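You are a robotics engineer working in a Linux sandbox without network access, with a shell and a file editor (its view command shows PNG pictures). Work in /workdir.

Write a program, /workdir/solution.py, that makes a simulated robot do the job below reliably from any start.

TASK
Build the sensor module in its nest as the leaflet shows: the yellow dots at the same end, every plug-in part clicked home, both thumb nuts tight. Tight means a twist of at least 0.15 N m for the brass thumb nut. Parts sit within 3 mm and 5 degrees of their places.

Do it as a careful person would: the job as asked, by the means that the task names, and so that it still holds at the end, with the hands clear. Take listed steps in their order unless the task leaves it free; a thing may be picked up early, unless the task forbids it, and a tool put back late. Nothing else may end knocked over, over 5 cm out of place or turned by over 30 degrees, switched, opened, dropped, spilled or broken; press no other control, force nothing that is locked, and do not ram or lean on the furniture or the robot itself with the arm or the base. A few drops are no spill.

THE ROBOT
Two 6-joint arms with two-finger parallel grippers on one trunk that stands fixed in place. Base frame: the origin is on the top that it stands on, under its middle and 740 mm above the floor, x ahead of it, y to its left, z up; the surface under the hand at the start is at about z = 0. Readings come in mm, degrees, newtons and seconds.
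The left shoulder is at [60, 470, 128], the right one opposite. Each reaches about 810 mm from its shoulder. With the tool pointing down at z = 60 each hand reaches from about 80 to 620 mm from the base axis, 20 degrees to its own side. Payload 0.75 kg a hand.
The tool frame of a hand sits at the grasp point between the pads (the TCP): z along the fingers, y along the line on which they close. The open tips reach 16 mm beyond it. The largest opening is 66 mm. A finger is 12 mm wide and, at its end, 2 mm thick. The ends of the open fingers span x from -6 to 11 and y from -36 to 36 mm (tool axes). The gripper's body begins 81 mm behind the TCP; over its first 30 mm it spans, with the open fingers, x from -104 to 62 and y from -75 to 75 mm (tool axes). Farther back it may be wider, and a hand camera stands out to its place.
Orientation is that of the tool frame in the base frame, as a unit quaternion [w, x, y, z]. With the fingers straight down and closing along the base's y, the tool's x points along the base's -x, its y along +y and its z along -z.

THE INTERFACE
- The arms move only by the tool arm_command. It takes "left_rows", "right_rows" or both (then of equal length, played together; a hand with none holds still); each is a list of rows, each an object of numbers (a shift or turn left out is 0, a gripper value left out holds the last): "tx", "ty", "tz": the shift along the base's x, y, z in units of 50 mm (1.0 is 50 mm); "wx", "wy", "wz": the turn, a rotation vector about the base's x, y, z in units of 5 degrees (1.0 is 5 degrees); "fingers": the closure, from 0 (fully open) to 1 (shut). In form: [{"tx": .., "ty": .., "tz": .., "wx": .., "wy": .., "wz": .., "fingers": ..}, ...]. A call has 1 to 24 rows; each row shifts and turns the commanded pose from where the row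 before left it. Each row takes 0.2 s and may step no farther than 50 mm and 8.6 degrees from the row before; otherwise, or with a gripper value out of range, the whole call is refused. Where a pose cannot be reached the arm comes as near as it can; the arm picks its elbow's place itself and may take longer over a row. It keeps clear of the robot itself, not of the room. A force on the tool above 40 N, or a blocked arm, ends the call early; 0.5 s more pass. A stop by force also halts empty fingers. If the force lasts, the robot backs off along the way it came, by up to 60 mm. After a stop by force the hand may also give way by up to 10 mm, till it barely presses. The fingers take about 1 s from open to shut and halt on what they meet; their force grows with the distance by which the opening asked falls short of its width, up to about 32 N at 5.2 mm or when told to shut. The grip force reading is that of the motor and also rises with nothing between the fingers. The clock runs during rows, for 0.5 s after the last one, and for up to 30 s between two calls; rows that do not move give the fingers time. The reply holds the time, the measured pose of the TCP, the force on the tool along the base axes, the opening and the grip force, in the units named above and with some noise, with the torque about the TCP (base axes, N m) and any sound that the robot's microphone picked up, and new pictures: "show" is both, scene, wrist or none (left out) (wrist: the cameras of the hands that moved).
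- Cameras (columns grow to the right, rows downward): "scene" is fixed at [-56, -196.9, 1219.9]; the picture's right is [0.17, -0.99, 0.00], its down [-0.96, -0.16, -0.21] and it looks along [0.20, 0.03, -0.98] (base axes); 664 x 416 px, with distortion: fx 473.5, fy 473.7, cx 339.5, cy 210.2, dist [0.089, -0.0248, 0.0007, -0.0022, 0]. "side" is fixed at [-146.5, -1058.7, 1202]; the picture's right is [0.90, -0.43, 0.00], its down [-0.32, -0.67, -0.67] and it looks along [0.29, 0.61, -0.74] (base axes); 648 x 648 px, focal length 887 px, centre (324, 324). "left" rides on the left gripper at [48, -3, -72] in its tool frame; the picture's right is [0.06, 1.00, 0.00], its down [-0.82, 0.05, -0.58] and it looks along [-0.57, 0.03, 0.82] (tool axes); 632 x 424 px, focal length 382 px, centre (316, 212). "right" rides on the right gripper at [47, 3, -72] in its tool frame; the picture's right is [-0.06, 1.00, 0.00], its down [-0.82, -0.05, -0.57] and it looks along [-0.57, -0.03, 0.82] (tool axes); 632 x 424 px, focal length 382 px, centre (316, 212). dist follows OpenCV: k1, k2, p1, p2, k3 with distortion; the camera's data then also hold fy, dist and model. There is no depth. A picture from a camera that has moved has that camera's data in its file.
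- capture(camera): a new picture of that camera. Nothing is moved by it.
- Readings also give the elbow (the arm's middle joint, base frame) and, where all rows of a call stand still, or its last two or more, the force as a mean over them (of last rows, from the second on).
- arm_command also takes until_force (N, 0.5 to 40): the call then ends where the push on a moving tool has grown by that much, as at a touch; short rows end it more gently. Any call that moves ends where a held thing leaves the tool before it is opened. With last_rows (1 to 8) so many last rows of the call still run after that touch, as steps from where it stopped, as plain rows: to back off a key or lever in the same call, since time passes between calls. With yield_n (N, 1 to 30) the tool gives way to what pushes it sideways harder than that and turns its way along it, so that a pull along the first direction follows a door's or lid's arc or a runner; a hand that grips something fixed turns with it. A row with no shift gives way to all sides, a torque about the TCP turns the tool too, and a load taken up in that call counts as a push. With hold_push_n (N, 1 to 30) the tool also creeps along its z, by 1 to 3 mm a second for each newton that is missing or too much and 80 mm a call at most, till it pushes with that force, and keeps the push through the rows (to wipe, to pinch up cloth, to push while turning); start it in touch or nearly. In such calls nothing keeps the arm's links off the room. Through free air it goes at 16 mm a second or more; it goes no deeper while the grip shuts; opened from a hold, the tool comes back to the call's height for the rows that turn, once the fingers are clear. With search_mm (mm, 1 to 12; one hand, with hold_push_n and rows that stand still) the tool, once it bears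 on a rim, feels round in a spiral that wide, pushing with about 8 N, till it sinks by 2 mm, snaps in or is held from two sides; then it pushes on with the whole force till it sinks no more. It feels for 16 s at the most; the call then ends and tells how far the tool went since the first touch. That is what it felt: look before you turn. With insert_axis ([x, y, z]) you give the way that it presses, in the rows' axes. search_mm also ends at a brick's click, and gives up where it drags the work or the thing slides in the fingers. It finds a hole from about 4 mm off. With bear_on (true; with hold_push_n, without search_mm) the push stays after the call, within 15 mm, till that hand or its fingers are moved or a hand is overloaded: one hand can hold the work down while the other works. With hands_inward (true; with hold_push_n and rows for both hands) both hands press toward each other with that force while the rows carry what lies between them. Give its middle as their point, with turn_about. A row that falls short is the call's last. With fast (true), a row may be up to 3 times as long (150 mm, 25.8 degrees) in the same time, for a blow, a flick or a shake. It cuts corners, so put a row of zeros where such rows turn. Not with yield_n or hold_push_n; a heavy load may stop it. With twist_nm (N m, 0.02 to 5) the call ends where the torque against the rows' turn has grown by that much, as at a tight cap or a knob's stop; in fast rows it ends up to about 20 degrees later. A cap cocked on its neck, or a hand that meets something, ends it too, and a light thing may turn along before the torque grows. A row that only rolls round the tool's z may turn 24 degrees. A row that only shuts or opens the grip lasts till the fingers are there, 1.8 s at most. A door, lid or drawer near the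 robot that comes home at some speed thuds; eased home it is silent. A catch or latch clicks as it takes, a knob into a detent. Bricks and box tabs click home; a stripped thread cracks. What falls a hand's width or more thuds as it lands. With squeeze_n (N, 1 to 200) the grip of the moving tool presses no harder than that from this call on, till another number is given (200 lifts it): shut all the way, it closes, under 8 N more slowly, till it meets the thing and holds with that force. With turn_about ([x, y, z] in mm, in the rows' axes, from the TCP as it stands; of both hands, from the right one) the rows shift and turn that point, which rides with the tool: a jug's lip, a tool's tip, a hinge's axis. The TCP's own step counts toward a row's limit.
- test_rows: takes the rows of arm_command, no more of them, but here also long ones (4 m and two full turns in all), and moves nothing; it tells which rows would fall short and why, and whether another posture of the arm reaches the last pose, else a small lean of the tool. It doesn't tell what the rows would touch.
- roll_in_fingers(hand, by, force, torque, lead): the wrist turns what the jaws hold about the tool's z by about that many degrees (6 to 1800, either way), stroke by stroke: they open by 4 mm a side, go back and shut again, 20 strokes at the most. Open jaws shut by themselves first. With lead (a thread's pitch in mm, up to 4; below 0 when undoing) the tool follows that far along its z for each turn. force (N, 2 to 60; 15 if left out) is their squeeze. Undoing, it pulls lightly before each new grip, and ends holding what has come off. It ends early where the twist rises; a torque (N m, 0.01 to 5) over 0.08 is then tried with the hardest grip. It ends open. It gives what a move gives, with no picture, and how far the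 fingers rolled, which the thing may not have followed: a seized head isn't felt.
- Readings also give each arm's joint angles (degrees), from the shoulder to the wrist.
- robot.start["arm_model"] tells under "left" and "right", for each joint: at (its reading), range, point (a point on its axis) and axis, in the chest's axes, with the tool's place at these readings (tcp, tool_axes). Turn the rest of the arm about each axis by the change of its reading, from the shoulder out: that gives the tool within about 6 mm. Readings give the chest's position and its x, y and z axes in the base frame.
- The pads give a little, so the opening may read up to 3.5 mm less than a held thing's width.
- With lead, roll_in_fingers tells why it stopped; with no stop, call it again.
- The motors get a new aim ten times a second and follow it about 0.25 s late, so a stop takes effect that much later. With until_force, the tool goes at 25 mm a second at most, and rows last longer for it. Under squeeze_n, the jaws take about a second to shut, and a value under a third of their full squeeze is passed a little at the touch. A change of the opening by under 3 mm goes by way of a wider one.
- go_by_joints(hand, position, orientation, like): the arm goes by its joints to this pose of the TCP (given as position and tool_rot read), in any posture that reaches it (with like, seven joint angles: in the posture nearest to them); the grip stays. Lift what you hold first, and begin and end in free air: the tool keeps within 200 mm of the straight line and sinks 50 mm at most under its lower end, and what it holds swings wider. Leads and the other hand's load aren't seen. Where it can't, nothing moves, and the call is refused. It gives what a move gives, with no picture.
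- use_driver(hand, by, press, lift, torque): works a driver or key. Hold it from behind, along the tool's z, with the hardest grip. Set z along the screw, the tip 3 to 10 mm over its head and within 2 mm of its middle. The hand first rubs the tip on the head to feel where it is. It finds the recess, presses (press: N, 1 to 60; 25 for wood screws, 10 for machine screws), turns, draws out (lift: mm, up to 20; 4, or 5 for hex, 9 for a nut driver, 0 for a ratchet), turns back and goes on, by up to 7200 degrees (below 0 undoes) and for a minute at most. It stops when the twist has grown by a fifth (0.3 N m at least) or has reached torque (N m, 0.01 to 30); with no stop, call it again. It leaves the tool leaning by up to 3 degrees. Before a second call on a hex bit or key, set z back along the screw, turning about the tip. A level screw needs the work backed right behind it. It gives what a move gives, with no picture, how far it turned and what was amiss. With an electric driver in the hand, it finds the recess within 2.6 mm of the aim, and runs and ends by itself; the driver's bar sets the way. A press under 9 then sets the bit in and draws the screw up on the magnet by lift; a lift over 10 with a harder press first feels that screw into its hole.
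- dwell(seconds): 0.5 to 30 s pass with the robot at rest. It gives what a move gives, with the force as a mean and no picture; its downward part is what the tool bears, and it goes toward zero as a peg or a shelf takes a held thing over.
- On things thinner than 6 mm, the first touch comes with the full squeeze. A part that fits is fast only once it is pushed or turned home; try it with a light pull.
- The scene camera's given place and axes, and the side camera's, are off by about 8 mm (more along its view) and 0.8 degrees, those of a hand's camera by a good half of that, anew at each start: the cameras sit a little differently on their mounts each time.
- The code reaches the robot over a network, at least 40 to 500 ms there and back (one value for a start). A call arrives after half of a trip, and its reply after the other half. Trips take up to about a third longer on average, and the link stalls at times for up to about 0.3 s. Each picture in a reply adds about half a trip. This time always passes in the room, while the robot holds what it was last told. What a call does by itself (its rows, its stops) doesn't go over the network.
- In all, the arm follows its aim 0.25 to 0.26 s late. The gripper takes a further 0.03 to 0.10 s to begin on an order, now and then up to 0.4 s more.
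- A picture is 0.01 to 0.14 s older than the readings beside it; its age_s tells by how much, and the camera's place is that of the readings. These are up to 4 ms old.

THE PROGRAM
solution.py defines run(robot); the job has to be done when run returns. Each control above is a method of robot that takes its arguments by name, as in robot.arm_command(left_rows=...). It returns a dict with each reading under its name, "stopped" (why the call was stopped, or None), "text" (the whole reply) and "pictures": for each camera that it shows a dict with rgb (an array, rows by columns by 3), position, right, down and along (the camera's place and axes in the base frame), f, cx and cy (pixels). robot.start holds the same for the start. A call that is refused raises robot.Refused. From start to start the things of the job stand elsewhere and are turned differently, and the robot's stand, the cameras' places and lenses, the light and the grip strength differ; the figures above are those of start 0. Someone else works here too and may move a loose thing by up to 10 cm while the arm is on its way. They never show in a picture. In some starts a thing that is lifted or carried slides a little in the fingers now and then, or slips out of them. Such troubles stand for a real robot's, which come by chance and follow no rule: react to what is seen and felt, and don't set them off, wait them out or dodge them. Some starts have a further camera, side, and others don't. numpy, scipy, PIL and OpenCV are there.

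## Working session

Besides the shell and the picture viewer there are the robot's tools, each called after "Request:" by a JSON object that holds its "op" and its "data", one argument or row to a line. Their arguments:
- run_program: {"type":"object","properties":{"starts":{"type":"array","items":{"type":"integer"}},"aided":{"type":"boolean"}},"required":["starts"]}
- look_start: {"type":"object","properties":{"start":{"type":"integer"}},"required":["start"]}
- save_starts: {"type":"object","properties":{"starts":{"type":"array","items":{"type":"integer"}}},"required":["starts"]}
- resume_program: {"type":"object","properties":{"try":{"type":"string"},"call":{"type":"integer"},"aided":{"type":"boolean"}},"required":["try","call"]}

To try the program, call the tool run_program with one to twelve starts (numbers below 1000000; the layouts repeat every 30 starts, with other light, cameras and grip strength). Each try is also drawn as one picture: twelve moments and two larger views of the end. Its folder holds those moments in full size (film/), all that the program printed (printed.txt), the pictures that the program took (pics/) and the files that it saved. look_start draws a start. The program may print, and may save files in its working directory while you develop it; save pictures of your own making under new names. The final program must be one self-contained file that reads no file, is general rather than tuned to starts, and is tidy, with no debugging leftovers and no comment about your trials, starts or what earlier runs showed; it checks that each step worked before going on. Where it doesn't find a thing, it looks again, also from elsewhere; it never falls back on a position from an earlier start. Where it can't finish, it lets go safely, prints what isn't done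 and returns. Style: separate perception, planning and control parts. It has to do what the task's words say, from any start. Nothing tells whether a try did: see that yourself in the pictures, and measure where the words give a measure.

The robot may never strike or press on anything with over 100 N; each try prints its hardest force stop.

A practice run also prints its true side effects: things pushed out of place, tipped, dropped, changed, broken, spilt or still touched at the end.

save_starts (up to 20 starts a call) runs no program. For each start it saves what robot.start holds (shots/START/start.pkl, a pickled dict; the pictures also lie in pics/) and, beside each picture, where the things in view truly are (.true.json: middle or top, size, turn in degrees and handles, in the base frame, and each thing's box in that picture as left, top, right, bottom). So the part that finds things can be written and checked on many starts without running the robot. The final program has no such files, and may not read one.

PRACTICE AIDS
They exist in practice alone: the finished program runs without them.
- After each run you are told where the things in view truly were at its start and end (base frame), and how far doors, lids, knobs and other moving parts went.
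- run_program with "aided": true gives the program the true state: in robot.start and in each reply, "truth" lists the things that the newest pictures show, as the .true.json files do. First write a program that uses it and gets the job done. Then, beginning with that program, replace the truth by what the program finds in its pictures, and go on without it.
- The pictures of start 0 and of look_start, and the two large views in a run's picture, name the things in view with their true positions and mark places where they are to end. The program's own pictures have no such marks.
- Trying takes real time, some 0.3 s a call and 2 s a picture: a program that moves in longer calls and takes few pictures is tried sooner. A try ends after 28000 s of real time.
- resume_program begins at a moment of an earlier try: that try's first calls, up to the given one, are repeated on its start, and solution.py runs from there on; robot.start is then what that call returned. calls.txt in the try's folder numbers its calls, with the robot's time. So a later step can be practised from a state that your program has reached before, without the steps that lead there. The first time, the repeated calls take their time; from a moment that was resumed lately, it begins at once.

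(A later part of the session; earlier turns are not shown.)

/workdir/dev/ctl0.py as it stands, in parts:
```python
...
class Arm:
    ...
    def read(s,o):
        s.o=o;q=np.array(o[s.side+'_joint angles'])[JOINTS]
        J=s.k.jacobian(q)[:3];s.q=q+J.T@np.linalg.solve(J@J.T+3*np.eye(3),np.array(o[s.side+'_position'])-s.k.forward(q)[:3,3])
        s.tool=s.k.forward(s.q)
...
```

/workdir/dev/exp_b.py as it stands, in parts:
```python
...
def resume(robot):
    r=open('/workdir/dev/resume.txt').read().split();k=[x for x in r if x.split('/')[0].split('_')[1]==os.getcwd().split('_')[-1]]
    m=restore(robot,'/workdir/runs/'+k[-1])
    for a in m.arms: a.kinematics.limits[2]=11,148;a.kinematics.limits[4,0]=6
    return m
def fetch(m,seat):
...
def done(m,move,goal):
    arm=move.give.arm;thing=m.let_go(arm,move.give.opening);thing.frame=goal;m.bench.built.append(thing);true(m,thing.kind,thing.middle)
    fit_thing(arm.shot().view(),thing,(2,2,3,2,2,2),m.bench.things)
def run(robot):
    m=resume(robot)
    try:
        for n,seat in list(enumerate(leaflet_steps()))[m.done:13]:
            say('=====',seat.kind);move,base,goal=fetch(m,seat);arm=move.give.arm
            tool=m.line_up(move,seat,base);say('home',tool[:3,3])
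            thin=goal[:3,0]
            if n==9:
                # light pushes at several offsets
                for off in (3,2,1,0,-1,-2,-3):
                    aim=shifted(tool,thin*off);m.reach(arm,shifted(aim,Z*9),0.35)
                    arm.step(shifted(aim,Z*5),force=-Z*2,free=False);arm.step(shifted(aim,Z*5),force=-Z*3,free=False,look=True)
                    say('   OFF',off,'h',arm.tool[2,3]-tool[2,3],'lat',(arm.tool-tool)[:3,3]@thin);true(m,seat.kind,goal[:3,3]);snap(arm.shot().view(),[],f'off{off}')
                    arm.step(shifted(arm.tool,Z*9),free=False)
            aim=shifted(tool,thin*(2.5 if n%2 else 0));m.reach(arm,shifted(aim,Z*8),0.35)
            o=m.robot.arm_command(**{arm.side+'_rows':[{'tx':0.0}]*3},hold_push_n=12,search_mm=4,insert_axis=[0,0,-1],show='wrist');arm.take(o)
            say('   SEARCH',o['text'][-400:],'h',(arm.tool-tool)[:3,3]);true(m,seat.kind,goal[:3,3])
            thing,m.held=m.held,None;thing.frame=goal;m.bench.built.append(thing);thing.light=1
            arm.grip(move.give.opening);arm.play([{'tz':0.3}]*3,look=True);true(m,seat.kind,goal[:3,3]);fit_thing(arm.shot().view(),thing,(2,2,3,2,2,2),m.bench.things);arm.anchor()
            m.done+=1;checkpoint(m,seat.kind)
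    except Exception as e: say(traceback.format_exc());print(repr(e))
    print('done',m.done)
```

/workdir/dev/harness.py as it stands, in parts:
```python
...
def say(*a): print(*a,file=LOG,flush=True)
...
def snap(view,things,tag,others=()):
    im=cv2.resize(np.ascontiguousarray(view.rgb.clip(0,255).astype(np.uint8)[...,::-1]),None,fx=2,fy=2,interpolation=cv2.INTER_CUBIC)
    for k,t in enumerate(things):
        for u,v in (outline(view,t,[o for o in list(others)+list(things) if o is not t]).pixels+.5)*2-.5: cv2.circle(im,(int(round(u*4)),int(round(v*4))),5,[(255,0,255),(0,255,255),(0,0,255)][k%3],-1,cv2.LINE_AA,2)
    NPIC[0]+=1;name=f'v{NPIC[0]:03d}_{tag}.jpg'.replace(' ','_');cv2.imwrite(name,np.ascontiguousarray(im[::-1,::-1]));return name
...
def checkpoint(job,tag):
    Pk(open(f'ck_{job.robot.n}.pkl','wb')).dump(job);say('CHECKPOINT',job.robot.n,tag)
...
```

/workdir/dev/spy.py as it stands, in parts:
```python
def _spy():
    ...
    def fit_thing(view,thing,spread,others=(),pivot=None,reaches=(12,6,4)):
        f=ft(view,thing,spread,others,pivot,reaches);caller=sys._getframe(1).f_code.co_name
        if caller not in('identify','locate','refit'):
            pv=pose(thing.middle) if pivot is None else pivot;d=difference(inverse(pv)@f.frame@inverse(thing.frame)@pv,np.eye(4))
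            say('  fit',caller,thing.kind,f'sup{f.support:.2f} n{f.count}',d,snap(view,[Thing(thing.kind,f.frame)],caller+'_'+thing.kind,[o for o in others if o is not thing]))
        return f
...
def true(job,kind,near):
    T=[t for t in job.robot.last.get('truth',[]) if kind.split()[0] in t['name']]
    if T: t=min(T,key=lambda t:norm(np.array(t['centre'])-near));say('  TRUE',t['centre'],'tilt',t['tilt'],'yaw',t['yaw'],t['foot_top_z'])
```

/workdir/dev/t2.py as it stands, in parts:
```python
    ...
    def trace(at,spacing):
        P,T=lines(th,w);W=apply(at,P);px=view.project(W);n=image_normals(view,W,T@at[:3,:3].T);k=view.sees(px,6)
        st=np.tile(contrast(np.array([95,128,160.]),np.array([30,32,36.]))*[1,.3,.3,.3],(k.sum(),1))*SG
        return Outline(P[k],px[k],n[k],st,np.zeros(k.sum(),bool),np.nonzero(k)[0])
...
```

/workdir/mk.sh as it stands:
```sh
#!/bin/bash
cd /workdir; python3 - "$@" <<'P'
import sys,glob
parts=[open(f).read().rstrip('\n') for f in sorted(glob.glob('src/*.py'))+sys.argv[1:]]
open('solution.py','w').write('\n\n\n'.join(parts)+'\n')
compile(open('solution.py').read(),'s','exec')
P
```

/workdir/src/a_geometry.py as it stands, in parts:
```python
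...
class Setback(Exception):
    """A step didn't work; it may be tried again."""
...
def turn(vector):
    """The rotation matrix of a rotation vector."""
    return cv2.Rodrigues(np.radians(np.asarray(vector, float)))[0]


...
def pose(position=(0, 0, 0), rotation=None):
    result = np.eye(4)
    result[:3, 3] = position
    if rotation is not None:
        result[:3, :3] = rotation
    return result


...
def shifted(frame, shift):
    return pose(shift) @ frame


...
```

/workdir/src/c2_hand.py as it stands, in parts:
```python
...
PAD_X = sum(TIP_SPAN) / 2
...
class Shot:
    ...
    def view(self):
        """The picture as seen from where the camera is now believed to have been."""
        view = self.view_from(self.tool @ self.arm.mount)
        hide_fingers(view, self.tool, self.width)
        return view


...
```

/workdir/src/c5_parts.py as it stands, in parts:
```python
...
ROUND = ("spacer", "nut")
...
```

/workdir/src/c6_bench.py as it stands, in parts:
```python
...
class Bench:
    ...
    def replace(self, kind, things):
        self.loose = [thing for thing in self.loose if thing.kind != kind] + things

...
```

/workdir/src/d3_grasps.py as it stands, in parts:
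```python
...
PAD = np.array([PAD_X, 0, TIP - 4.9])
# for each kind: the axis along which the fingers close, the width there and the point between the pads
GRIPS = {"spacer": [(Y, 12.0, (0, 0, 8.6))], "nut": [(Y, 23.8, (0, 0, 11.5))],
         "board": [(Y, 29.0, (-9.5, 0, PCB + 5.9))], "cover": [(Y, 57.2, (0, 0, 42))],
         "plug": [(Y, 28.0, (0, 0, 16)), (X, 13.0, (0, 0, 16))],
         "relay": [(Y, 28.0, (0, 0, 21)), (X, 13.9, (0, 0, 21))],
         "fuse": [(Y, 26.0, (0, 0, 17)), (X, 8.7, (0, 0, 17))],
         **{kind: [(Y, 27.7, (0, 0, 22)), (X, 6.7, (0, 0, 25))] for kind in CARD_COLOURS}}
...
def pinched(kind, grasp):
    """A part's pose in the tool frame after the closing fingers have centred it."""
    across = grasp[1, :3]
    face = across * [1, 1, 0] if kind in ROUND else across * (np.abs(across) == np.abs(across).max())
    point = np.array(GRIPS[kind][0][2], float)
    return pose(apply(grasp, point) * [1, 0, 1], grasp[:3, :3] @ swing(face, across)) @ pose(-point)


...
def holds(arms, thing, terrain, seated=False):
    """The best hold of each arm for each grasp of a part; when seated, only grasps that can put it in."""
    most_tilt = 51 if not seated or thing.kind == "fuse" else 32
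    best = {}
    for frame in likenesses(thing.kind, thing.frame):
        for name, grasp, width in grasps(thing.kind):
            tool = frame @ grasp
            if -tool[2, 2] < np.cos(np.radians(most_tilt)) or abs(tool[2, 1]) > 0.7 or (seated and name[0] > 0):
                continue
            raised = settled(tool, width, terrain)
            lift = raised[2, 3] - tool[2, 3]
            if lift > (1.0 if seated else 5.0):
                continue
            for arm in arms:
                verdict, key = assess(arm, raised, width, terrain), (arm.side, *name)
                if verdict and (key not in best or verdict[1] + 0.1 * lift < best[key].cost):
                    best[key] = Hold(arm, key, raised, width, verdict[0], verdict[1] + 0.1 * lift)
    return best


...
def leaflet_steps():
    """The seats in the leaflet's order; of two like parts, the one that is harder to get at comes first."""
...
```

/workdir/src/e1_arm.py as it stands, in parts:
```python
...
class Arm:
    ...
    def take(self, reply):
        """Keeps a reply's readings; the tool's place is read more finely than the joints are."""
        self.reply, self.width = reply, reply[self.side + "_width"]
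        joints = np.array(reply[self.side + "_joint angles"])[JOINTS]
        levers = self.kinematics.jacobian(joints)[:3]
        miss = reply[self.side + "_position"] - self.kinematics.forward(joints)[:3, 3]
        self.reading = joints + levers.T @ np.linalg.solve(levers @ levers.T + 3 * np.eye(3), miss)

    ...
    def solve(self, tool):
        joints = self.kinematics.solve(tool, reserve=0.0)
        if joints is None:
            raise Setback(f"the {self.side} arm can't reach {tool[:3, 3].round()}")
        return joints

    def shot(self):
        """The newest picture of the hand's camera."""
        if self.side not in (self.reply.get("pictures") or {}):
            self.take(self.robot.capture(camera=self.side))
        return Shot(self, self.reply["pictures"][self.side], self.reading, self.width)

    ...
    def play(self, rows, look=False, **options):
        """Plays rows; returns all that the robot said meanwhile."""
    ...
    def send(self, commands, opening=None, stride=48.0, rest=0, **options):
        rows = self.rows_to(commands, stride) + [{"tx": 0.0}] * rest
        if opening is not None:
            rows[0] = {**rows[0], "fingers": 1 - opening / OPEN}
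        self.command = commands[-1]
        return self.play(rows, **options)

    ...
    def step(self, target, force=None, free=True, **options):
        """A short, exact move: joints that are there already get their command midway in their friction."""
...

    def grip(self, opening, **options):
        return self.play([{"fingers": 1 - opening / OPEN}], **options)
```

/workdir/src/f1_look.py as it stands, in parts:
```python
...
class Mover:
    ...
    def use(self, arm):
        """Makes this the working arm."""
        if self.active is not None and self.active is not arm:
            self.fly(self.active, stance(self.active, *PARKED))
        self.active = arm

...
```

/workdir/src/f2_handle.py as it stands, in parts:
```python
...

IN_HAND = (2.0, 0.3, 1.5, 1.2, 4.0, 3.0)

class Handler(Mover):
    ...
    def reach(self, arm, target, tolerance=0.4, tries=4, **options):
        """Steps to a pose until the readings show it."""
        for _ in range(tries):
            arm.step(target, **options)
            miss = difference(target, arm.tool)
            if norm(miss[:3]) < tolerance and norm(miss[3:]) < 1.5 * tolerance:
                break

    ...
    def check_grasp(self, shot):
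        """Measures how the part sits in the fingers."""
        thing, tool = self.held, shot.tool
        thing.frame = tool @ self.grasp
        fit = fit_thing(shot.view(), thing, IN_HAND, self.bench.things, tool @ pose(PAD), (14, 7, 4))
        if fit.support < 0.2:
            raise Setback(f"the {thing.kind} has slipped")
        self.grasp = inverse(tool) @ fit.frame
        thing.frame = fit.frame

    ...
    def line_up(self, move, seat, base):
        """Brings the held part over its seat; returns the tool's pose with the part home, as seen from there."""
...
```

```bash
cd /workdir; grep -E "=====|OFF|TRUE|SEARCH|home|fit |plan|heard|hold_push|SETB" runs/016_start4/log.txt | sed 's/  */ /g' | cut -c1-420
```

```text
===== fuse
 TRUE [352.0, 392.0, 13.0] tilt 90 yaw 86.0 [8.0, 17.0]
 plan ('left', 0, np.int64(42)) final cost4.1+3.8 open40,40 tilt48,42 cpu0.0
 refit fuse sup0.55 n135 [ 1.71 -0.4 0.15] [355.2 378.6 12.3] tilt90.0 yaw-171.7 v001_refit_fuse.jpg
 fit check_grasp fuse sup0.62 n92 [-0.28 0.14 0.39 0.22 -0.15 0.13] v002_check_grasp_fuse.jpg
 fit check_grasp fuse sup0.47 n92 [ 0.13 -0.01 -0.4 0.05 1.59 -0.4 ] v003_check_grasp_fuse.jpg
 fit line_up board sup0.51 n360 [-0.14 1.13 0.97 -0.29 0.16 0.15] v004_line_up_board.jpg
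home [270.99 43.54 68.14]
 OFF 3 h 4.193325978877539 lat 1.5146065884980255
 TRUE [269.0, 29.0, 63.0] tilt 2 yaw -91.0 [50.0, 76.0]
 OFF 2 h 4.174265721541303 lat 1.0648524080464026
 TRUE [269.0, 29.0, 63.0] tilt 2 yaw -91.0 [50.0, 76.0]
 OFF 1 h 4.282451065537742 lat 0.06243808879254691
 TRUE [267.0, 30.0, 63.0] tilt 2 yaw -91.0 [50.0, 76.0]
 OFF 0 h 4.580711850374968 lat -1.2301010430027983
 TRUE [268.0, 32.0, 63.0] tilt 2 yaw -91.0 [50.0, 76.0]
 OFF -1 h 4.600118713239311 lat -2.2535308244289673
 TRUE [268.0, 33.0, 63.0] tilt 2 yaw -91.0 [50.0, 76.0]
 OFF -2 h 4.473783876927854 lat -2.7386533331654483
 TRUE [268.0, 33.0, 63.0] tilt 2 yaw -91.0 [51.0, 76.0]
 OFF -3 h 4.467126983307111 lat -3.7335514290341534
 TRUE [268.0, 34.0, 63.0] tilt 2 yaw -91.0 [50.0, 76.0]
#282 t482.4 arm_co l r3 {'hold_push_n': 12, 'search_mm': 4, 'insert_axis': [0, 0, -1]} [271.8 40.9 64.2] w 25.0 F [ 2. -2. 12.] the left tool went since the first touch: [3.1, 2.4, -1.8]
 SEARCH 
 TRUE [272.0, 25.0, 58.0] tilt 15 yaw -89.0 [44.0, 71.0]
 TRUE [270.0, 23.0, 57.0] tilt 3 yaw -89.0 [45.0, 70.0]
 fit run fuse sup0.12 n129 [ 1.73 0.2 -1.68 0.69 0.28 0.52] v012_run_fuse.jpg
===== fuse
 TRUE [394.0, 132.0, 5.0] tilt 90 yaw 42.0 [0.0, 9.0]
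 plan ('left', 0, np.int64(42)) final cost4.1+3.2 open40,40 tilt48,42 cpu0.0
 refit fuse sup0.73 n138 [-0.46 -1.83 -0.37] [385.2 122.2 3.6] tilt89.7 yaw58.6 v013_refit_fuse.jpg
 fit check_grasp fuse sup0.76 n93 [-0.06 0.16 -0.81 0.28 0.18 0.03] v014_check_grasp_fuse.jpg
 fit check_grasp fuse sup0.55 n75 [ 0.28 -0.01 -0.57 0.05 0.72 -0.43] v015_check_grasp_fuse.jpg
 fit line_up board sup0.47 n314 [ 1.59 1.02 0.77 -0.22 0.03 0.1 ] v016_line_up_board.jpg
home [272.53 62.6 67.38]
#298 t516.8 arm_co l r3 {'hold_push_n': 12, 'search_mm': 4, 'insert_axis': [0, 0, -1]} [271.8 58.4 65. ] w 25.0 F [-1. 4. 2.] stopped in row 3 (left hand): it sank and bears again, or is held from two sides; the commanded pose is now the measured one the left tool went since the first touch: [0.9, -1.0, -5.4] heard: snap stopped in row 3 (left hand): it sank and bears again, or is held from two sides; the commanded p
 SEARCH right_elbow: [41.9, -461.0, 432.9]
heard: snap
 TRUE [271.0, 45.0, 57.0] tilt 5 yaw -91.0 [44.0, 70.0]
 TRUE [271.0, 46.0, 57.0] tilt 0 yaw -90.0 [45.0, 70.0]
 fit run fuse sup0.52 n98 [ 2.5 -2.45 -0.84 -0.35 0.31 0.11] v017_run_fuse.jpg
===== plug
 TRUE [161.0, 237.0, 12.0] tilt 0 yaw -7.0 [0.0, 23.0]
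 plan ('left', 0, np.int64(10)) final cost0.2+0.6 open42,42 tilt10,10 cpu0.1
 refit plug sup0.53 n214 [ 0.88 -0.61 -0.73] [162.4 236.9 -0.9] tilt0.2 yaw-6.3 v018_refit_plug.jpg
 fit check_grasp plug sup0.52 n202 [-0.15 0.16 0.35 0.19 0. -0.1 ] v019_check_grasp_plug.jpg
 fit check_grasp plug sup0.61 n192 [ 0.15 -0. -0.99 -0.33 -1.85 -0.37] v020_check_grasp_plug.jpg
 fit line_up board sup0.42 n172 [ 2.31 -1.47 0.1 0.07 0.02 -0.29] v021_line_up_board.jpg
home [273.12 71.06 69.79]
#315 t560.9 arm_co l r3 {'hold_push_n': 12, 'search_mm': 4, 'insert_axis': [0, 0, -1]} [274.1 64.9 74.2] w 26.8 F [ 11. -10. 15.] the left tool went since the first touch: [0.3, 0.3, -0.8]
 SEARCH ]
 TRUE [274.0, 58.0, 62.0] tilt 1 yaw 91.0 [50.0, 74.0]
 TRUE [270.0, 59.0, 62.0] tilt 2 yaw 93.0 [51.0, 74.0]
 fit run plug sup0.10 n216 [ 1.82 -0.46 0.34 -0.35 -0.02 0.62] v022_run_plug.jpg
===== plug
 TRUE [131.0, 330.0, 12.0] tilt 0 yaw 131.0 [0.0, 23.0]
 plan ('left', 0, np.int64(20)) [120. -68. 0.] tilt0.0 yaw60.0 cost2.2+0.6 open42,42 tilt20,20 cpu0.8
 refit plug sup0.85 n217 [ 0.3 -0.39 0.06] [131.2 329.6 -0.1] tilt0.5 yaw132.2 v023_refit_plug.jpg
 fit check_grasp plug sup0.66 n183 [ 0.18 0.12 -0.77 -0.07 -0.04 -0.13] v024_check_grasp_plug.jpg
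 fit check_grasp plug sup0.57 n182 [-0.31 0.05 0.05 -0.15 0.16 -0.05] v025_check_grasp_plug.jpg
 TRUE [117.0, -69.0, 12.0] tilt 0 yaw -121.0 [0.0, 23.0]
 plan ('right', 0, np.int64(10)) final cost0.2+0.6 open42,42 tilt10,10 cpu0.1
 refit plug sup0.57 n236 [ 0.17 0.44 -0.14] [120.1 -67.5 -0.1] tilt0.2 yaw-120.4 v026_refit_plug.jpg
 fit check_grasp plug sup0.63 n224 [ 0.09 -0.09 -0.27 -0.09 0.15 -0.02] v027_check_grasp_plug.jpg
 fit check_grasp plug sup0.57 n209 [ 0.07 -0.02 -0.48 0.09 -1.61 0.08] v028_check_grasp_plug.jpg
 fit line_up board sup0.47 n194 [ 0.83 1.45 1.36 -0.01 0.01 0.15] v029_line_up_board.jpg
home [273.04 -70.95 69.51]
#349 t639.9 arm_co r r3 {'hold_push_n': 12, 'search_mm': 4, 'insert_axis': [0, 0, -1]} [269.5 -65.5 68.2] w 27.0 F [2. 5. 5.] stopped in row 3 (right hand): it sank and bears again, or is held from two sides; the commanded pose is now the measured one the right tool went since the first touch: [-4.3, 6.8, -5.8] stopped in row 3 (right hand): it sank and bears again, or is held from two sides; the commanded pose is no
 SEARCH 147.3]
 TRUE [268.0, -54.0, 57.0] tilt 2 yaw -90.0 [45.0, 69.0]
 TRUE [269.0, -55.0, 57.0] tilt 4 yaw -90.0 [45.0, 69.0]
 fit run plug sup0.17 n231 [ 4. -1.77 5.4 0.13 0.47 -0.27] v030_run_plug.jpg
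```

```bash
cd /workdir
python3 - <<'P'
def sub(f,a,b,n=1):
    s=open(f).read();assert s.count(a)>=1,(f,a);open(f,'w').write(s.replace(a,b) if n==0 else s.replace(a,b,n))
sub('src/e1_arm.py','''    def grip(self''','''    def trace(self, stations, **options):
        """Leads the tool through poses, a row for each, pressing down with the force given for each."""
        path = [self.joints] + [self.solve(tool) for tool, _ in stations]
        ways, commands = np.zeros(6), []
        for before, joints, (_, force) in zip(path, path[1:], stations):
            ways = np.where(np.abs(joints - before) > 0.03, np.sign(joints - before), ways)
            commands.append(self.aim(joints, ways, -Z * force))
        return self.send(commands, **options)

    def grip(self''')
f='src/f2_handle.py'
sub(f,'IN_HAND = (2.0, 0.3, 1.5, 1.2, 4.0, 3.0)','HELD_FAST, SLID = (0.6, 0.2, 0.4, 0.4, 0.5, 0.6), (4.0, 0.4, 4.0, 2.0, 10.0, 4.0)')
sub(f,'''        fit = fit_thing(shot.view(), thing, IN_HAND, self.bench.things, tool @ pose(PAD), (14, 7, 4))
''','''        view, pivot = shot.view(), tool @ pose(PAD)
        fit, slid = (fit_thing(view, thing, spread, self.bench.things, pivot, reaches)
                     for spread, reaches in ((HELD_FAST, (8, 5, 4)), (SLID, (24, 12, 6, 4))))
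        fit = slid if slid.support > fit.support + 0.07 else fit
''')
f='src/d3_grasps.py'
sub(f,'"nut": [(Y, 23.8, (0, 0, 11.5))],','"nut": [(Y, 23.8, (0.6 - PAD_X, 0, 12.5)), (Y, 23.8, (0, 0, 11.5))],')
sub(f,'point = np.array(GRIPS[kind][0][2], float)','point = np.array(GRIPS[kind][-1 if kind in ROUND else 0][2], float)')
sub(f,'most_tilt = 51 if not seated or thing.kind == "fuse" else 32','most_tilt = {"fuse": 51, "nut": 2}.get(thing.kind, 32) if seated else 51')
P
python3 - <<'P'
s=open('/workdir/dev/exp_b.py').read()
s=s[:s.index('def run(')]+'''
def H(arm,tool): return (arm.tool-tool)[:3,3].round(1)
def tap(m,arm,tool,aim,entry):
    m.reach(arm,shifted(aim,Z*(entry+2)),0.4,3)
    t=arm.trace([(shifted(aim,Z*(entry-1)),0),(shifted(aim,Z*(entry-2.5)),0),(shifted(aim,Z*(entry-3)),0),(shifted(aim,Z*(entry-3.5)),2)]);say('   TAP',H(arm,tool));return t
def rub(m,arm,tool,entry,R=3,F=1.0):
    c=shifted(tool,(arm.tool-tool)[:3,3]*[1,1,0]+Z*(entry-3))
    st=[(shifted(c,R*min(1,k/10+.3)*turn(Z*45*k)[:,0]),F) for k in range(17)]+[(c,F),(shifted(c,-Z),F+1)]
    t=arm.trace(st);say('   RUB',H(arm,tool));return t
def press(m,arm,tool):
    for F in (5,8,11,15,19):
        h=shifted(tool,(arm.tool-tool)[:3,3]*[1,1,0]);t=arm.trace([(h,F-1.5),(h,F)]);say('   PRESS',F,H(arm,tool))
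        if 'snap' in t: arm.step(arm.tool,free=False);return True
        if F>=8 and H(arm,tool)[2]>4: return False
def run(robot):
    m=resume(robot)
    try:
        for n,seat in list(enumerate(leaflet_steps()))[m.done:]:
            say('=====',seat.kind);move,base,goal=fetch(m,seat);arm=move.give.arm
            tool=m.line_up(move,seat,base);say('home',tool[:3,3]);true(m,seat.kind,goal[:3,3])
            if seat.on=='board':
                for k,off in enumerate([(2,0),(-2,0),(0,2),(0,-2),(0,0),(1,0),(-1,0),(0,1),(0,-1)][0 if n in(9,11) else 4:]):
                    say('  OFF',off);aim=shifted(tool,goal[:3,:2]@off);t=tap(m,arm,tool,aim,6);t+=rub(m,arm,tool,6);arm.shot();true(m,seat.kind,goal[:3,3])
                    if 'snap' in t or (off[0]**2+off[1]**2<3 and press(m,arm,tool)): break
                    arm.step(shifted(arm.tool,Z*9),free=False)
                else: raise Setback('no')
                done(m,move,goal)
            elif seat.kind=='cover':
                checkpoint(m,'x')
                for off in [(0,0),(1,0),(-1,0),(0,1),(0,-1)]:
                    aim=shifted(tool,goal[:3,:2]@off);tap(m,arm,tool,aim,seat.entry);arm.shot();true(m,seat.kind,goal[:3,3])
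                    if H(arm,tool)[2]>seat.entry-2.5: rub(m,arm,tool,seat.entry);arm.shot();true(m,seat.kind,goal[:3,3])
                    for z in (10,4,-2): arm.step(shifted(tool,H(arm,tool)*[1,1,0]+Z*max(z,H(arm,tool)[2]-9)),free=False)
                    if H(arm,tool)[2]<3: break
                    arm.step(shifted(arm.tool,Z*6),free=False)
                done(m,move,goal)
            else:
                tap(m,arm,tool,tool,seat.entry);arm.shot();true(m,seat.kind,goal[:3,3])
                rub(m,arm,tool,seat.entry,2);snap(arm.shot().view(),[],'nut');true(m,seat.kind,goal[:3,3])
                for k in range(3): arm.step(shifted(arm.tool,-Z*5),free=False);say('   DOWN',H(arm,tool))
                arm.shot();true(m,seat.kind,goal[:3,3]);checkpoint(m,'x')
                for k in range(4):
                    o=m.robot.roll_in_fingers(hand=arm.side,by=360 if k==0 else 900,force=15,torque=0.25,lead=1.0);arm.take(o);say('   ROLL',H(arm,tool),{a:b for a,b in o.items() if not a.startswith(('left','right','chest','text','pict','truth'))})
                    snap(arm.shot().view(),[],'roll');true(m,seat.kind,goal[:3,3])
                break
            m.done+=1;checkpoint(m,seat.kind)
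    except Exception as e: say(traceback.format_exc());print(repr(e))
    print('done',m.done)
'''
open('/workdir/dev/exp_b.py','w').write(s)
P
./mk.sh dev/harness.py dev/spy.py dev/exp_b.py
```

```text
(no output)
```

Request:
{"op": "resume_program", "data": {
  "try": "015_start4",
  "call": 219,
  "aided": true
}}

```text
start 4: the program ran to its end; ended at 419 s after 17 calls; force stops 0; side effects: slim fuse0 is still touched; picture: runs/017_start4/film.png
truly, at the start (base frame, mm): circuit board middle [44.0, -223.0, 7.0], turned 26.0 degrees; clear cover middle [473.0, -395.0, 28.0], turned 0.0 degrees; spacer middle [334.0, -41.0, 7.0], turned -155.0 degrees; spacer middle [292.0, 520.0, 7.0], turned 117.0 degrees; spacer middle [182.0, -21.0, 7.0], turned -134.0 degrees; spacer middle [110.0, 50.0, 7.0], turned 40.0 degrees; terminal plug middle [131.0, 330.0, 12.0], turned 131.0 degrees; blade fuse middle [355.0, 390.0, 13.0], turned 108.0 degrees; blade fuse middle [394.0, 132.0, 5.0], turned 42.0 degrees; relay middle [515.0, 471.0, 16.0], turned 93.0 degrees; red sensor card middle [240.0, 255.0, 25.0], turned -90.0 degrees; blue sensor card middle [300.0, 405.0, 25.0], turned -90.0 degrees; yellow sensor card middle [240.0, 355.0, 25.0], turned -90.0 degrees; terminal plug middle [161.0, 237.0, 12.0], turned -7.0 degrees; brass thumb nut middle [409.0, 363.0, 16.0], turned 61.0 degrees; brass thumb nut middle [331.0, 326.0, 16.0], turned -68.0 degrees
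truly, at the end (base frame, mm): circuit board middle [269.0, -1.0, 46.0], turned -90.0 degrees; clear cover middle [473.0, -395.0, 28.0], turned 0.0 degrees; spacer middle [254.0, 82.0, 35.0], turned -67.0 degrees; spacer middle [284.0, 83.0, 35.0], turned -69.0 degrees; terminal plug middle [131.0, 330.0, 12.0], turned 131.0 degrees; blade fuse middle [268.0, 27.0, 62.0], turned -91.0 degrees; blade fuse middle [394.0, 132.0, 5.0], turned 42.0 degrees; relay middle [269.0, 9.0, 61.0], turned 89.0 degrees; red sensor card middle [269.0, -11.0, 61.0], turned 89.0 degrees; blue sensor card middle [269.0, -30.0, 61.0], turned -91.0 degrees; yellow sensor card middle [268.0, -49.0, 61.0], turned -91.0 degrees; terminal plug middle [161.0, 237.0, 12.0], turned -7.0 degrees; brass thumb nut middle [406.0, 364.0, 16.0], turned 60.0 degrees; brass thumb nut middle [327.0, 328.0, 16.0], turned -68.0 degrees; module base middle [262.0, -1.0, 28.0], turned -90.0 degrees; board rest middle [133.0, -217.0, 7.0], turned -71.0 degrees
KeyError('clock')
done 9
```

```bash
cd /workdir; grep -E "=====|OFF|TRUE|TAP|RUB|PRESS|DOWN|ROLL|home|fit |plan|heard|roll|SETB|Error|Setback" runs/017_start4/log.txt | sed 's/  */ /g' | cut -c1-330
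```

```text
===== fuse
 TRUE [352.0, 392.0, 13.0] tilt 90 yaw 86.0 [8.0, 17.0]
 plan ('left', 0, np.int64(42)) final cost4.1+3.8 open40,40 tilt48,42 cpu0.0
 refit fuse sup0.52 n135 [ 1.67 -0.54 0.06] [355.2 378.5 12.2] tilt89.9 yaw151.4 v001_refit_fuse.jpg
 fit <genexpr> fuse sup0.59 n92 [-0.06 0.12 -0.02 0.06 -0.08 -0.03] v002_<genexpr>_fuse.jpg
 fit <genexpr> fuse sup0.60 n93 [-0.18 0.18 0.26 0.46 -0.4 -0.08] v003_<genexpr>_fuse.jpg
 fit <genexpr> fuse sup0.44 n93 [ 0.06 0. -0.02 0.01 0.29 -0.01] v004_<genexpr>_fuse.jpg
 fit <genexpr> fuse sup0.43 n95 [ 0.4 -0.06 -0.78 0.22 0.95 -0.01] v005_<genexpr>_fuse.jpg
 fit line_up board sup0.50 n363 [-0.02 1.13 0.89 -0.31 0.08 0.1 ] v006_line_up_board.jpg
home [271.03 43.92 67.82]
 TRUE [269.0, 30.0, 77.0] tilt 1 yaw -90.0 [64.0, 90.0]
 OFF (2, 0)
 TAP [-0.9 -2.2 3.7]
 RUB [-0.3 -2.9 3.3]
 say(' OFF',off);aim=shifted(tool,goal[:3,:2]@off);t=tap(m,arm,tool,aim,6);t+=rub(m,arm,tool,6);arm.shot();true(m,seat.kind,goal[:3,3])
KeyError: 'clock'
```

```bash
cd /workdir
python3 - <<'P'
def sub(f,a,b,n=1):
    s=open(f).read();assert s.count(a)>=1,(f,a);open(f,'w').write(s.replace(a,b) if n==0 else s.replace(a,b,n))
sub('src/e1_arm.py','''            self.take(self.robot.capture(camera=self.side))''','''            self.play([{"tx": 0.0}], look=True)''')
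sub('dev/spy.py',"caller=sys._getframe(1).f_code.co_name","caller=sys._getframe(1).f_code.co_name.strip('<>').replace('genexpr','hand')")
P
./mk.sh dev/harness.py dev/spy.py dev/exp_b.py
```

```text
(no output)
```

Request:
{"op": "resume_program", "data": {
  "try": "015_start4",
  "call": 219,
  "aided": true
}}

```text
start 4: the program ran to its end; ended at 678 s after 163 calls; force stops 0; side effects: slim cover is still touched; picture: runs/018_start4/film.png
truly, at the start (base frame, mm): circuit board middle [44.0, -223.0, 7.0], turned 26.0 degrees; clear cover middle [473.0, -395.0, 28.0], turned 0.0 degrees; spacer middle [334.0, -41.0, 7.0], turned -155.0 degrees; spacer middle [292.0, 520.0, 7.0], turned 117.0 degrees; spacer middle [182.0, -21.0, 7.0], turned -134.0 degrees; spacer middle [110.0, 50.0, 7.0], turned 40.0 degrees; terminal plug middle [131.0, 330.0, 12.0], turned 131.0 degrees; blade fuse middle [355.0, 390.0, 13.0], turned 108.0 degrees; blade fuse middle [394.0, 132.0, 5.0], turned 42.0 degrees; relay middle [515.0, 471.0, 16.0], turned 93.0 degrees; red sensor card middle [240.0, 255.0, 25.0], turned -90.0 degrees; blue sensor card middle [300.0, 405.0, 25.0], turned -90.0 degrees; yellow sensor card middle [240.0, 355.0, 25.0], turned -90.0 degrees; terminal plug middle [161.0, 237.0, 12.0], turned -7.0 degrees; brass thumb nut middle [409.0, 363.0, 16.0], turned 61.0 degrees; brass thumb nut middle [331.0, 326.0, 16.0], turned -68.0 degrees
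truly, at the end (base frame, mm): circuit board middle [269.0, -1.0, 47.0], turned -90.0 degrees; clear cover middle [471.0, -394.0, 54.0], turned 0.0 degrees; terminal plug middle [269.0, -67.0, 57.0], turned -90.0 degrees; blade fuse middle [269.0, 28.0, 59.0], turned -90.0 degrees; blade fuse middle [269.0, 47.0, 58.0], turned -90.0 degrees; relay middle [269.0, 9.0, 61.0], turned 90.0 degrees; red sensor card middle [269.0, -10.0, 61.0], turned 89.0 degrees; blue sensor card middle [269.0, -29.0, 61.0], turned -90.0 degrees; yellow sensor card middle [269.0, -48.0, 61.0], turned -90.0 degrees; terminal plug middle [269.0, 66.0, 57.0], turned 90.0 degrees; brass thumb nut middle [406.0, 364.0, 16.0], turned 60.0 degrees; brass thumb nut middle [327.0, 328.0, 16.0], turned -68.0 degrees; leaflet middle [583.0, -123.0, 133.0], turned -97.0 degrees; kit board middle [311.0, 332.0, 8.0], turned -91.0 degrees; board rest middle [133.0, -217.0, 7.0], turned -71.0 degrees; module base middle [263.0, 0.0, 28.0], turned -90.0 degrees
Setback('there is no free way for the hand')
done 13
```

```bash
cd /workdir; grep -E "=====|OFF|TRUE|TAP|RUB|PRESS|DOWN|ROLL|home|fit |plan|heard|roll|SETB|Error|Setback" runs/018_start4/log.txt | grep -v "fit hand" | sed 's/  */ /g' | cut -c1-330
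```

```text
===== fuse
 TRUE [352.0, 392.0, 13.0] tilt 90 yaw 86.0 [8.0, 17.0]
 plan ('left', 0, np.int64(42)) final cost4.1+3.8 open40,40 tilt48,42 cpu0.0
 refit fuse sup0.58 n135 [ 1.77 -0.57 0.07] [355.2 378.4 12.2] tilt89.9 yaw163.5 v001_refit_fuse.jpg
 fit line_up board sup0.50 n394 [ 0.02 1.11 0.87 -0.39 0.07 0.14] v006_line_up_board.jpg
home [271.05 44.12 67.13]
 TRUE [268.0, 29.0, 77.0] tilt 0 yaw -90.0 [65.0, 90.0]
 OFF (2, 0)
 TAP [-0.5 -2.3 4.4]
 RUB [ 0.4 -2.2 2.5]
 TRUE [269.0, 28.0, 61.0] tilt 1 yaw -90.0 [48.0, 74.0]
 OFF (-2, 0)
 TAP [-0.5 1.7 3. ]
 RUB [0.8 4.1 1. ]
 TRUE [269.0, 33.0, 60.0] tilt 14 yaw -90.0 [47.0, 74.0]
 OFF (0, 2)
 TAP [3.8 0.8 6.6]
 RUB [3. 0.3 1.1]
 TRUE [271.0, 29.0, 60.0] tilt 11 yaw -90.0 [47.0, 74.0]
 OFF (0, -2)
 TAP [-1.7 0.2 6.4]
 RUB [-0.1 1.5 1.6]
 TRUE [268.0, 31.0, 61.0] tilt 10 yaw -90.0 [47.0, 74.0]
 OFF (0, 0)
 TAP [-0.3 0.6 1.9]
 RUB [-0.2 0.4 1.8]
 TRUE [268.0, 30.0, 60.0] tilt 11 yaw -90.0 [47.0, 73.0]
 PRESS 5 [-0.2 1.3 0.8]
 PRESS 8 [-0.4 1.6 0.6]
 PRESS 11 [-0.3 3.2 -1.3]
#268 t468.7 arm_co l r2 [268.5 51.5 63.8] w 25.0 F [ 11. -22. 4.] heard: snap
 PRESS 15 [-0.2 7.1 -2.9]
 TRUE [268.0, 29.0, 59.0] tilt 2 yaw -90.0 [46.0, 72.0]
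 fit done fuse sup0.58 n123 [-0.44 -0.15 0.63 1.66 -1. 0.32] v007_done_fuse.jpg
===== fuse
 TRUE [394.0, 132.0, 5.0] tilt 90 yaw 42.0 [0.0, 9.0]
 plan ('left', 0, np.int64(42)) final cost4.1+3.2 open40,40 tilt48,42 cpu0.0
 refit fuse sup0.75 n140 [-0.19 -1.36 -0.32] [385.2 122.4 3.7] tilt89.8 yaw62.8 v008_refit_fuse.jpg
 fit line_up board sup0.52 n304 [-0.06 0.78 0.84 -0.21 -0. 0.13] v013_line_up_board.jpg
home [270.85 62.76 68.59]
 TRUE [268.0, 29.0, 59.0] tilt 2 yaw -90.0 [46.0, 72.0]
 OFF (0, 0)
 TAP [ 0.7 -0.1 3.7]
 RUB [ 0.8 -0.1 2.1]
 TRUE [269.0, 49.0, 62.0] tilt 1 yaw -90.0 [49.0, 75.0]
 PRESS 5 [ 0.7 -0.2 1.6]
#289 t509.4 arm_co l r2 [268.9 63.8 66.8] w 25.0 F [ 4. -6. 9.] heard: snap
 PRESS 8 [ 0.4 0.7 -1.4]
 TRUE [269.0, 49.0, 58.0] tilt 2 yaw -90.0 [45.0, 71.0]
 fit done fuse sup0.58 n123 [ 0.28 0.44 -0.65 -0.11 -1.08 0.11] v014_done_fuse.jpg
===== plug
 TRUE [161.0, 237.0, 12.0] tilt 0 yaw -7.0 [0.0, 23.0]
 plan ('left', 0, np.int64(10)) final cost0.2+0.6 open42,42 tilt10,10 cpu0.0
 refit plug sup0.53 n209 [ 0.65 -0.45 -0.73] [162.2 237. -0.9] tilt0.2 yaw-6.6 v015_refit_plug.jpg
 fit line_up board sup0.41 n188 [ 0.37 1.31 0.36 0.11 -0.01 -0.03] v020_line_up_board.jpg
home [271.14 72.31 70.44]
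 TRUE [269.0, 67.0, 76.0] tilt 0 yaw 90.0 [64.0, 88.0]
 OFF (2, 0)
 TAP [ 0.3 -3.1 4.6]
 RUB [ 1. -2.7 1.9]
 TRUE [270.0, 65.0, 59.0] tilt 1 yaw 90.0 [47.0, 71.0]
 OFF (-2, 0)
 TAP [-0.6 0.4 4.3]
 RUB [-1.3 0.1 2.5]
 TRUE [268.0, 68.0, 60.0] tilt 1 yaw 90.0 [48.0, 71.0]
 OFF (0, 2)
 TAP [1.2 0.1 2.7]
 RUB [ 1.9 -0. 2.8]
 TRUE [271.0, 68.0, 60.0] tilt 1 yaw 90.0 [48.0, 72.0]
 OFF (0, -2)
 TAP [-0.6 0.2 4. ]
 RUB [0. 0.1 1.7]
 TRUE [269.0, 68.0, 59.0] tilt 0 yaw 90.0 [47.0, 70.0]
 OFF (0, 0)
 TAP [-0.2 0.2 1.8]
 RUB [0.1 0.1 1.4]
 TRUE [269.0, 68.0, 58.0] tilt 1 yaw 90.0 [47.0, 70.0]
 PRESS 5 [0. 0.4 1. ]
#336 t586.0 arm_co l r2 [269. 73. 69.8] w 26.8 F [ 6. -13. 13.] heard: snap
 PRESS 8 [-0.6 0.2 -0.5]
 TRUE [269.0, 68.0, 57.0] tilt 0 yaw 89.0 [45.0, 68.0]
 fit done plug sup0.43 n204 [-0.17 1.67 0.66 1. -0.02 -0.38] v021_done_plug.jpg
===== plug
 TRUE [131.0, 330.0, 12.0] tilt 0 yaw 131.0 [0.0, 23.0]
 plan ('left', 0, np.int64(20)) [120. -68. 0.] tilt0.0 yaw60.0 cost2.2+0.6 open42,42 tilt20,20 cpu0.5
 refit plug sup0.77 n216 [ 0.67 0.01 -0.29] [131.3 330. -0.5] tilt0.1 yaw132.4 v022_refit_plug.jpg
 TRUE [117.0, -69.0, 12.0] tilt 0 yaw -121.0 [0.0, 23.0]
 plan ('right', 0, np.int64(10)) final cost0.2+0.6 open42,42 tilt10,10 cpu0.0
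 refit plug sup0.58 n236 [ 0.11 0.18 -0.04] [120.1 -67.8 -0. ] tilt0.2 yaw-120.3 v027_refit_plug.jpg
 fit line_up board sup0.59 n163 [-0.08 3.02 0.81 -0.11 0.03 -0.09] v032_line_up_board.jpg
home [272.06 -69.16 70.67]
 TRUE [268.0, -69.0, 76.0] tilt 0 yaw -90.0 [64.0, 87.0]
 OFF (0, 0)
 TAP [ 0.2 -0.3 3.1]
 RUB [ 0.7 -1.2 2.4]
 TRUE [269.0, -67.0, 60.0] tilt 3 yaw -90.0 [48.0, 72.0]
 PRESS 5 [ 0.7 -1.1 1.5]
#372 t660.6 arm_co r r2 [270.4 -77.4 70.7] w 26.8 F [ 2. 8. 12.] heard: snap
 PRESS 8 [ 0.3 -1.6 -0.6]
 TRUE [269.0, -67.0, 57.0] tilt 3 yaw -90.0 [45.0, 69.0]
 fit done plug sup0.39 n236 [ 0.12 1.97 2.47 -0.46 -0.08 -0.27] v033_done_plug.jpg
===== cover
 TRUE [473.0, -395.0, 28.0] tilt 0 yaw 0.0 [0.0, 55.0]
 plan ('right', 0, np.int64(-10)) final cost0.1+0.3 open66,66 tilt9,10 cpu0.0
 refit cover sup0.56 n384 [ 1.34 -1.15 0.59] [ 478.9 -392.8 -2.2] tilt0.6 yaw-0.0 v034_refit_cover.jpg
 tool=m.line_up(move,seat,base);say('home',tool[:3,3]);true(m,seat.kind,goal[:3,3])
 raise Setback("there is no free way for the hand")
<run_path>.Setback: there is no free way for the hand
```

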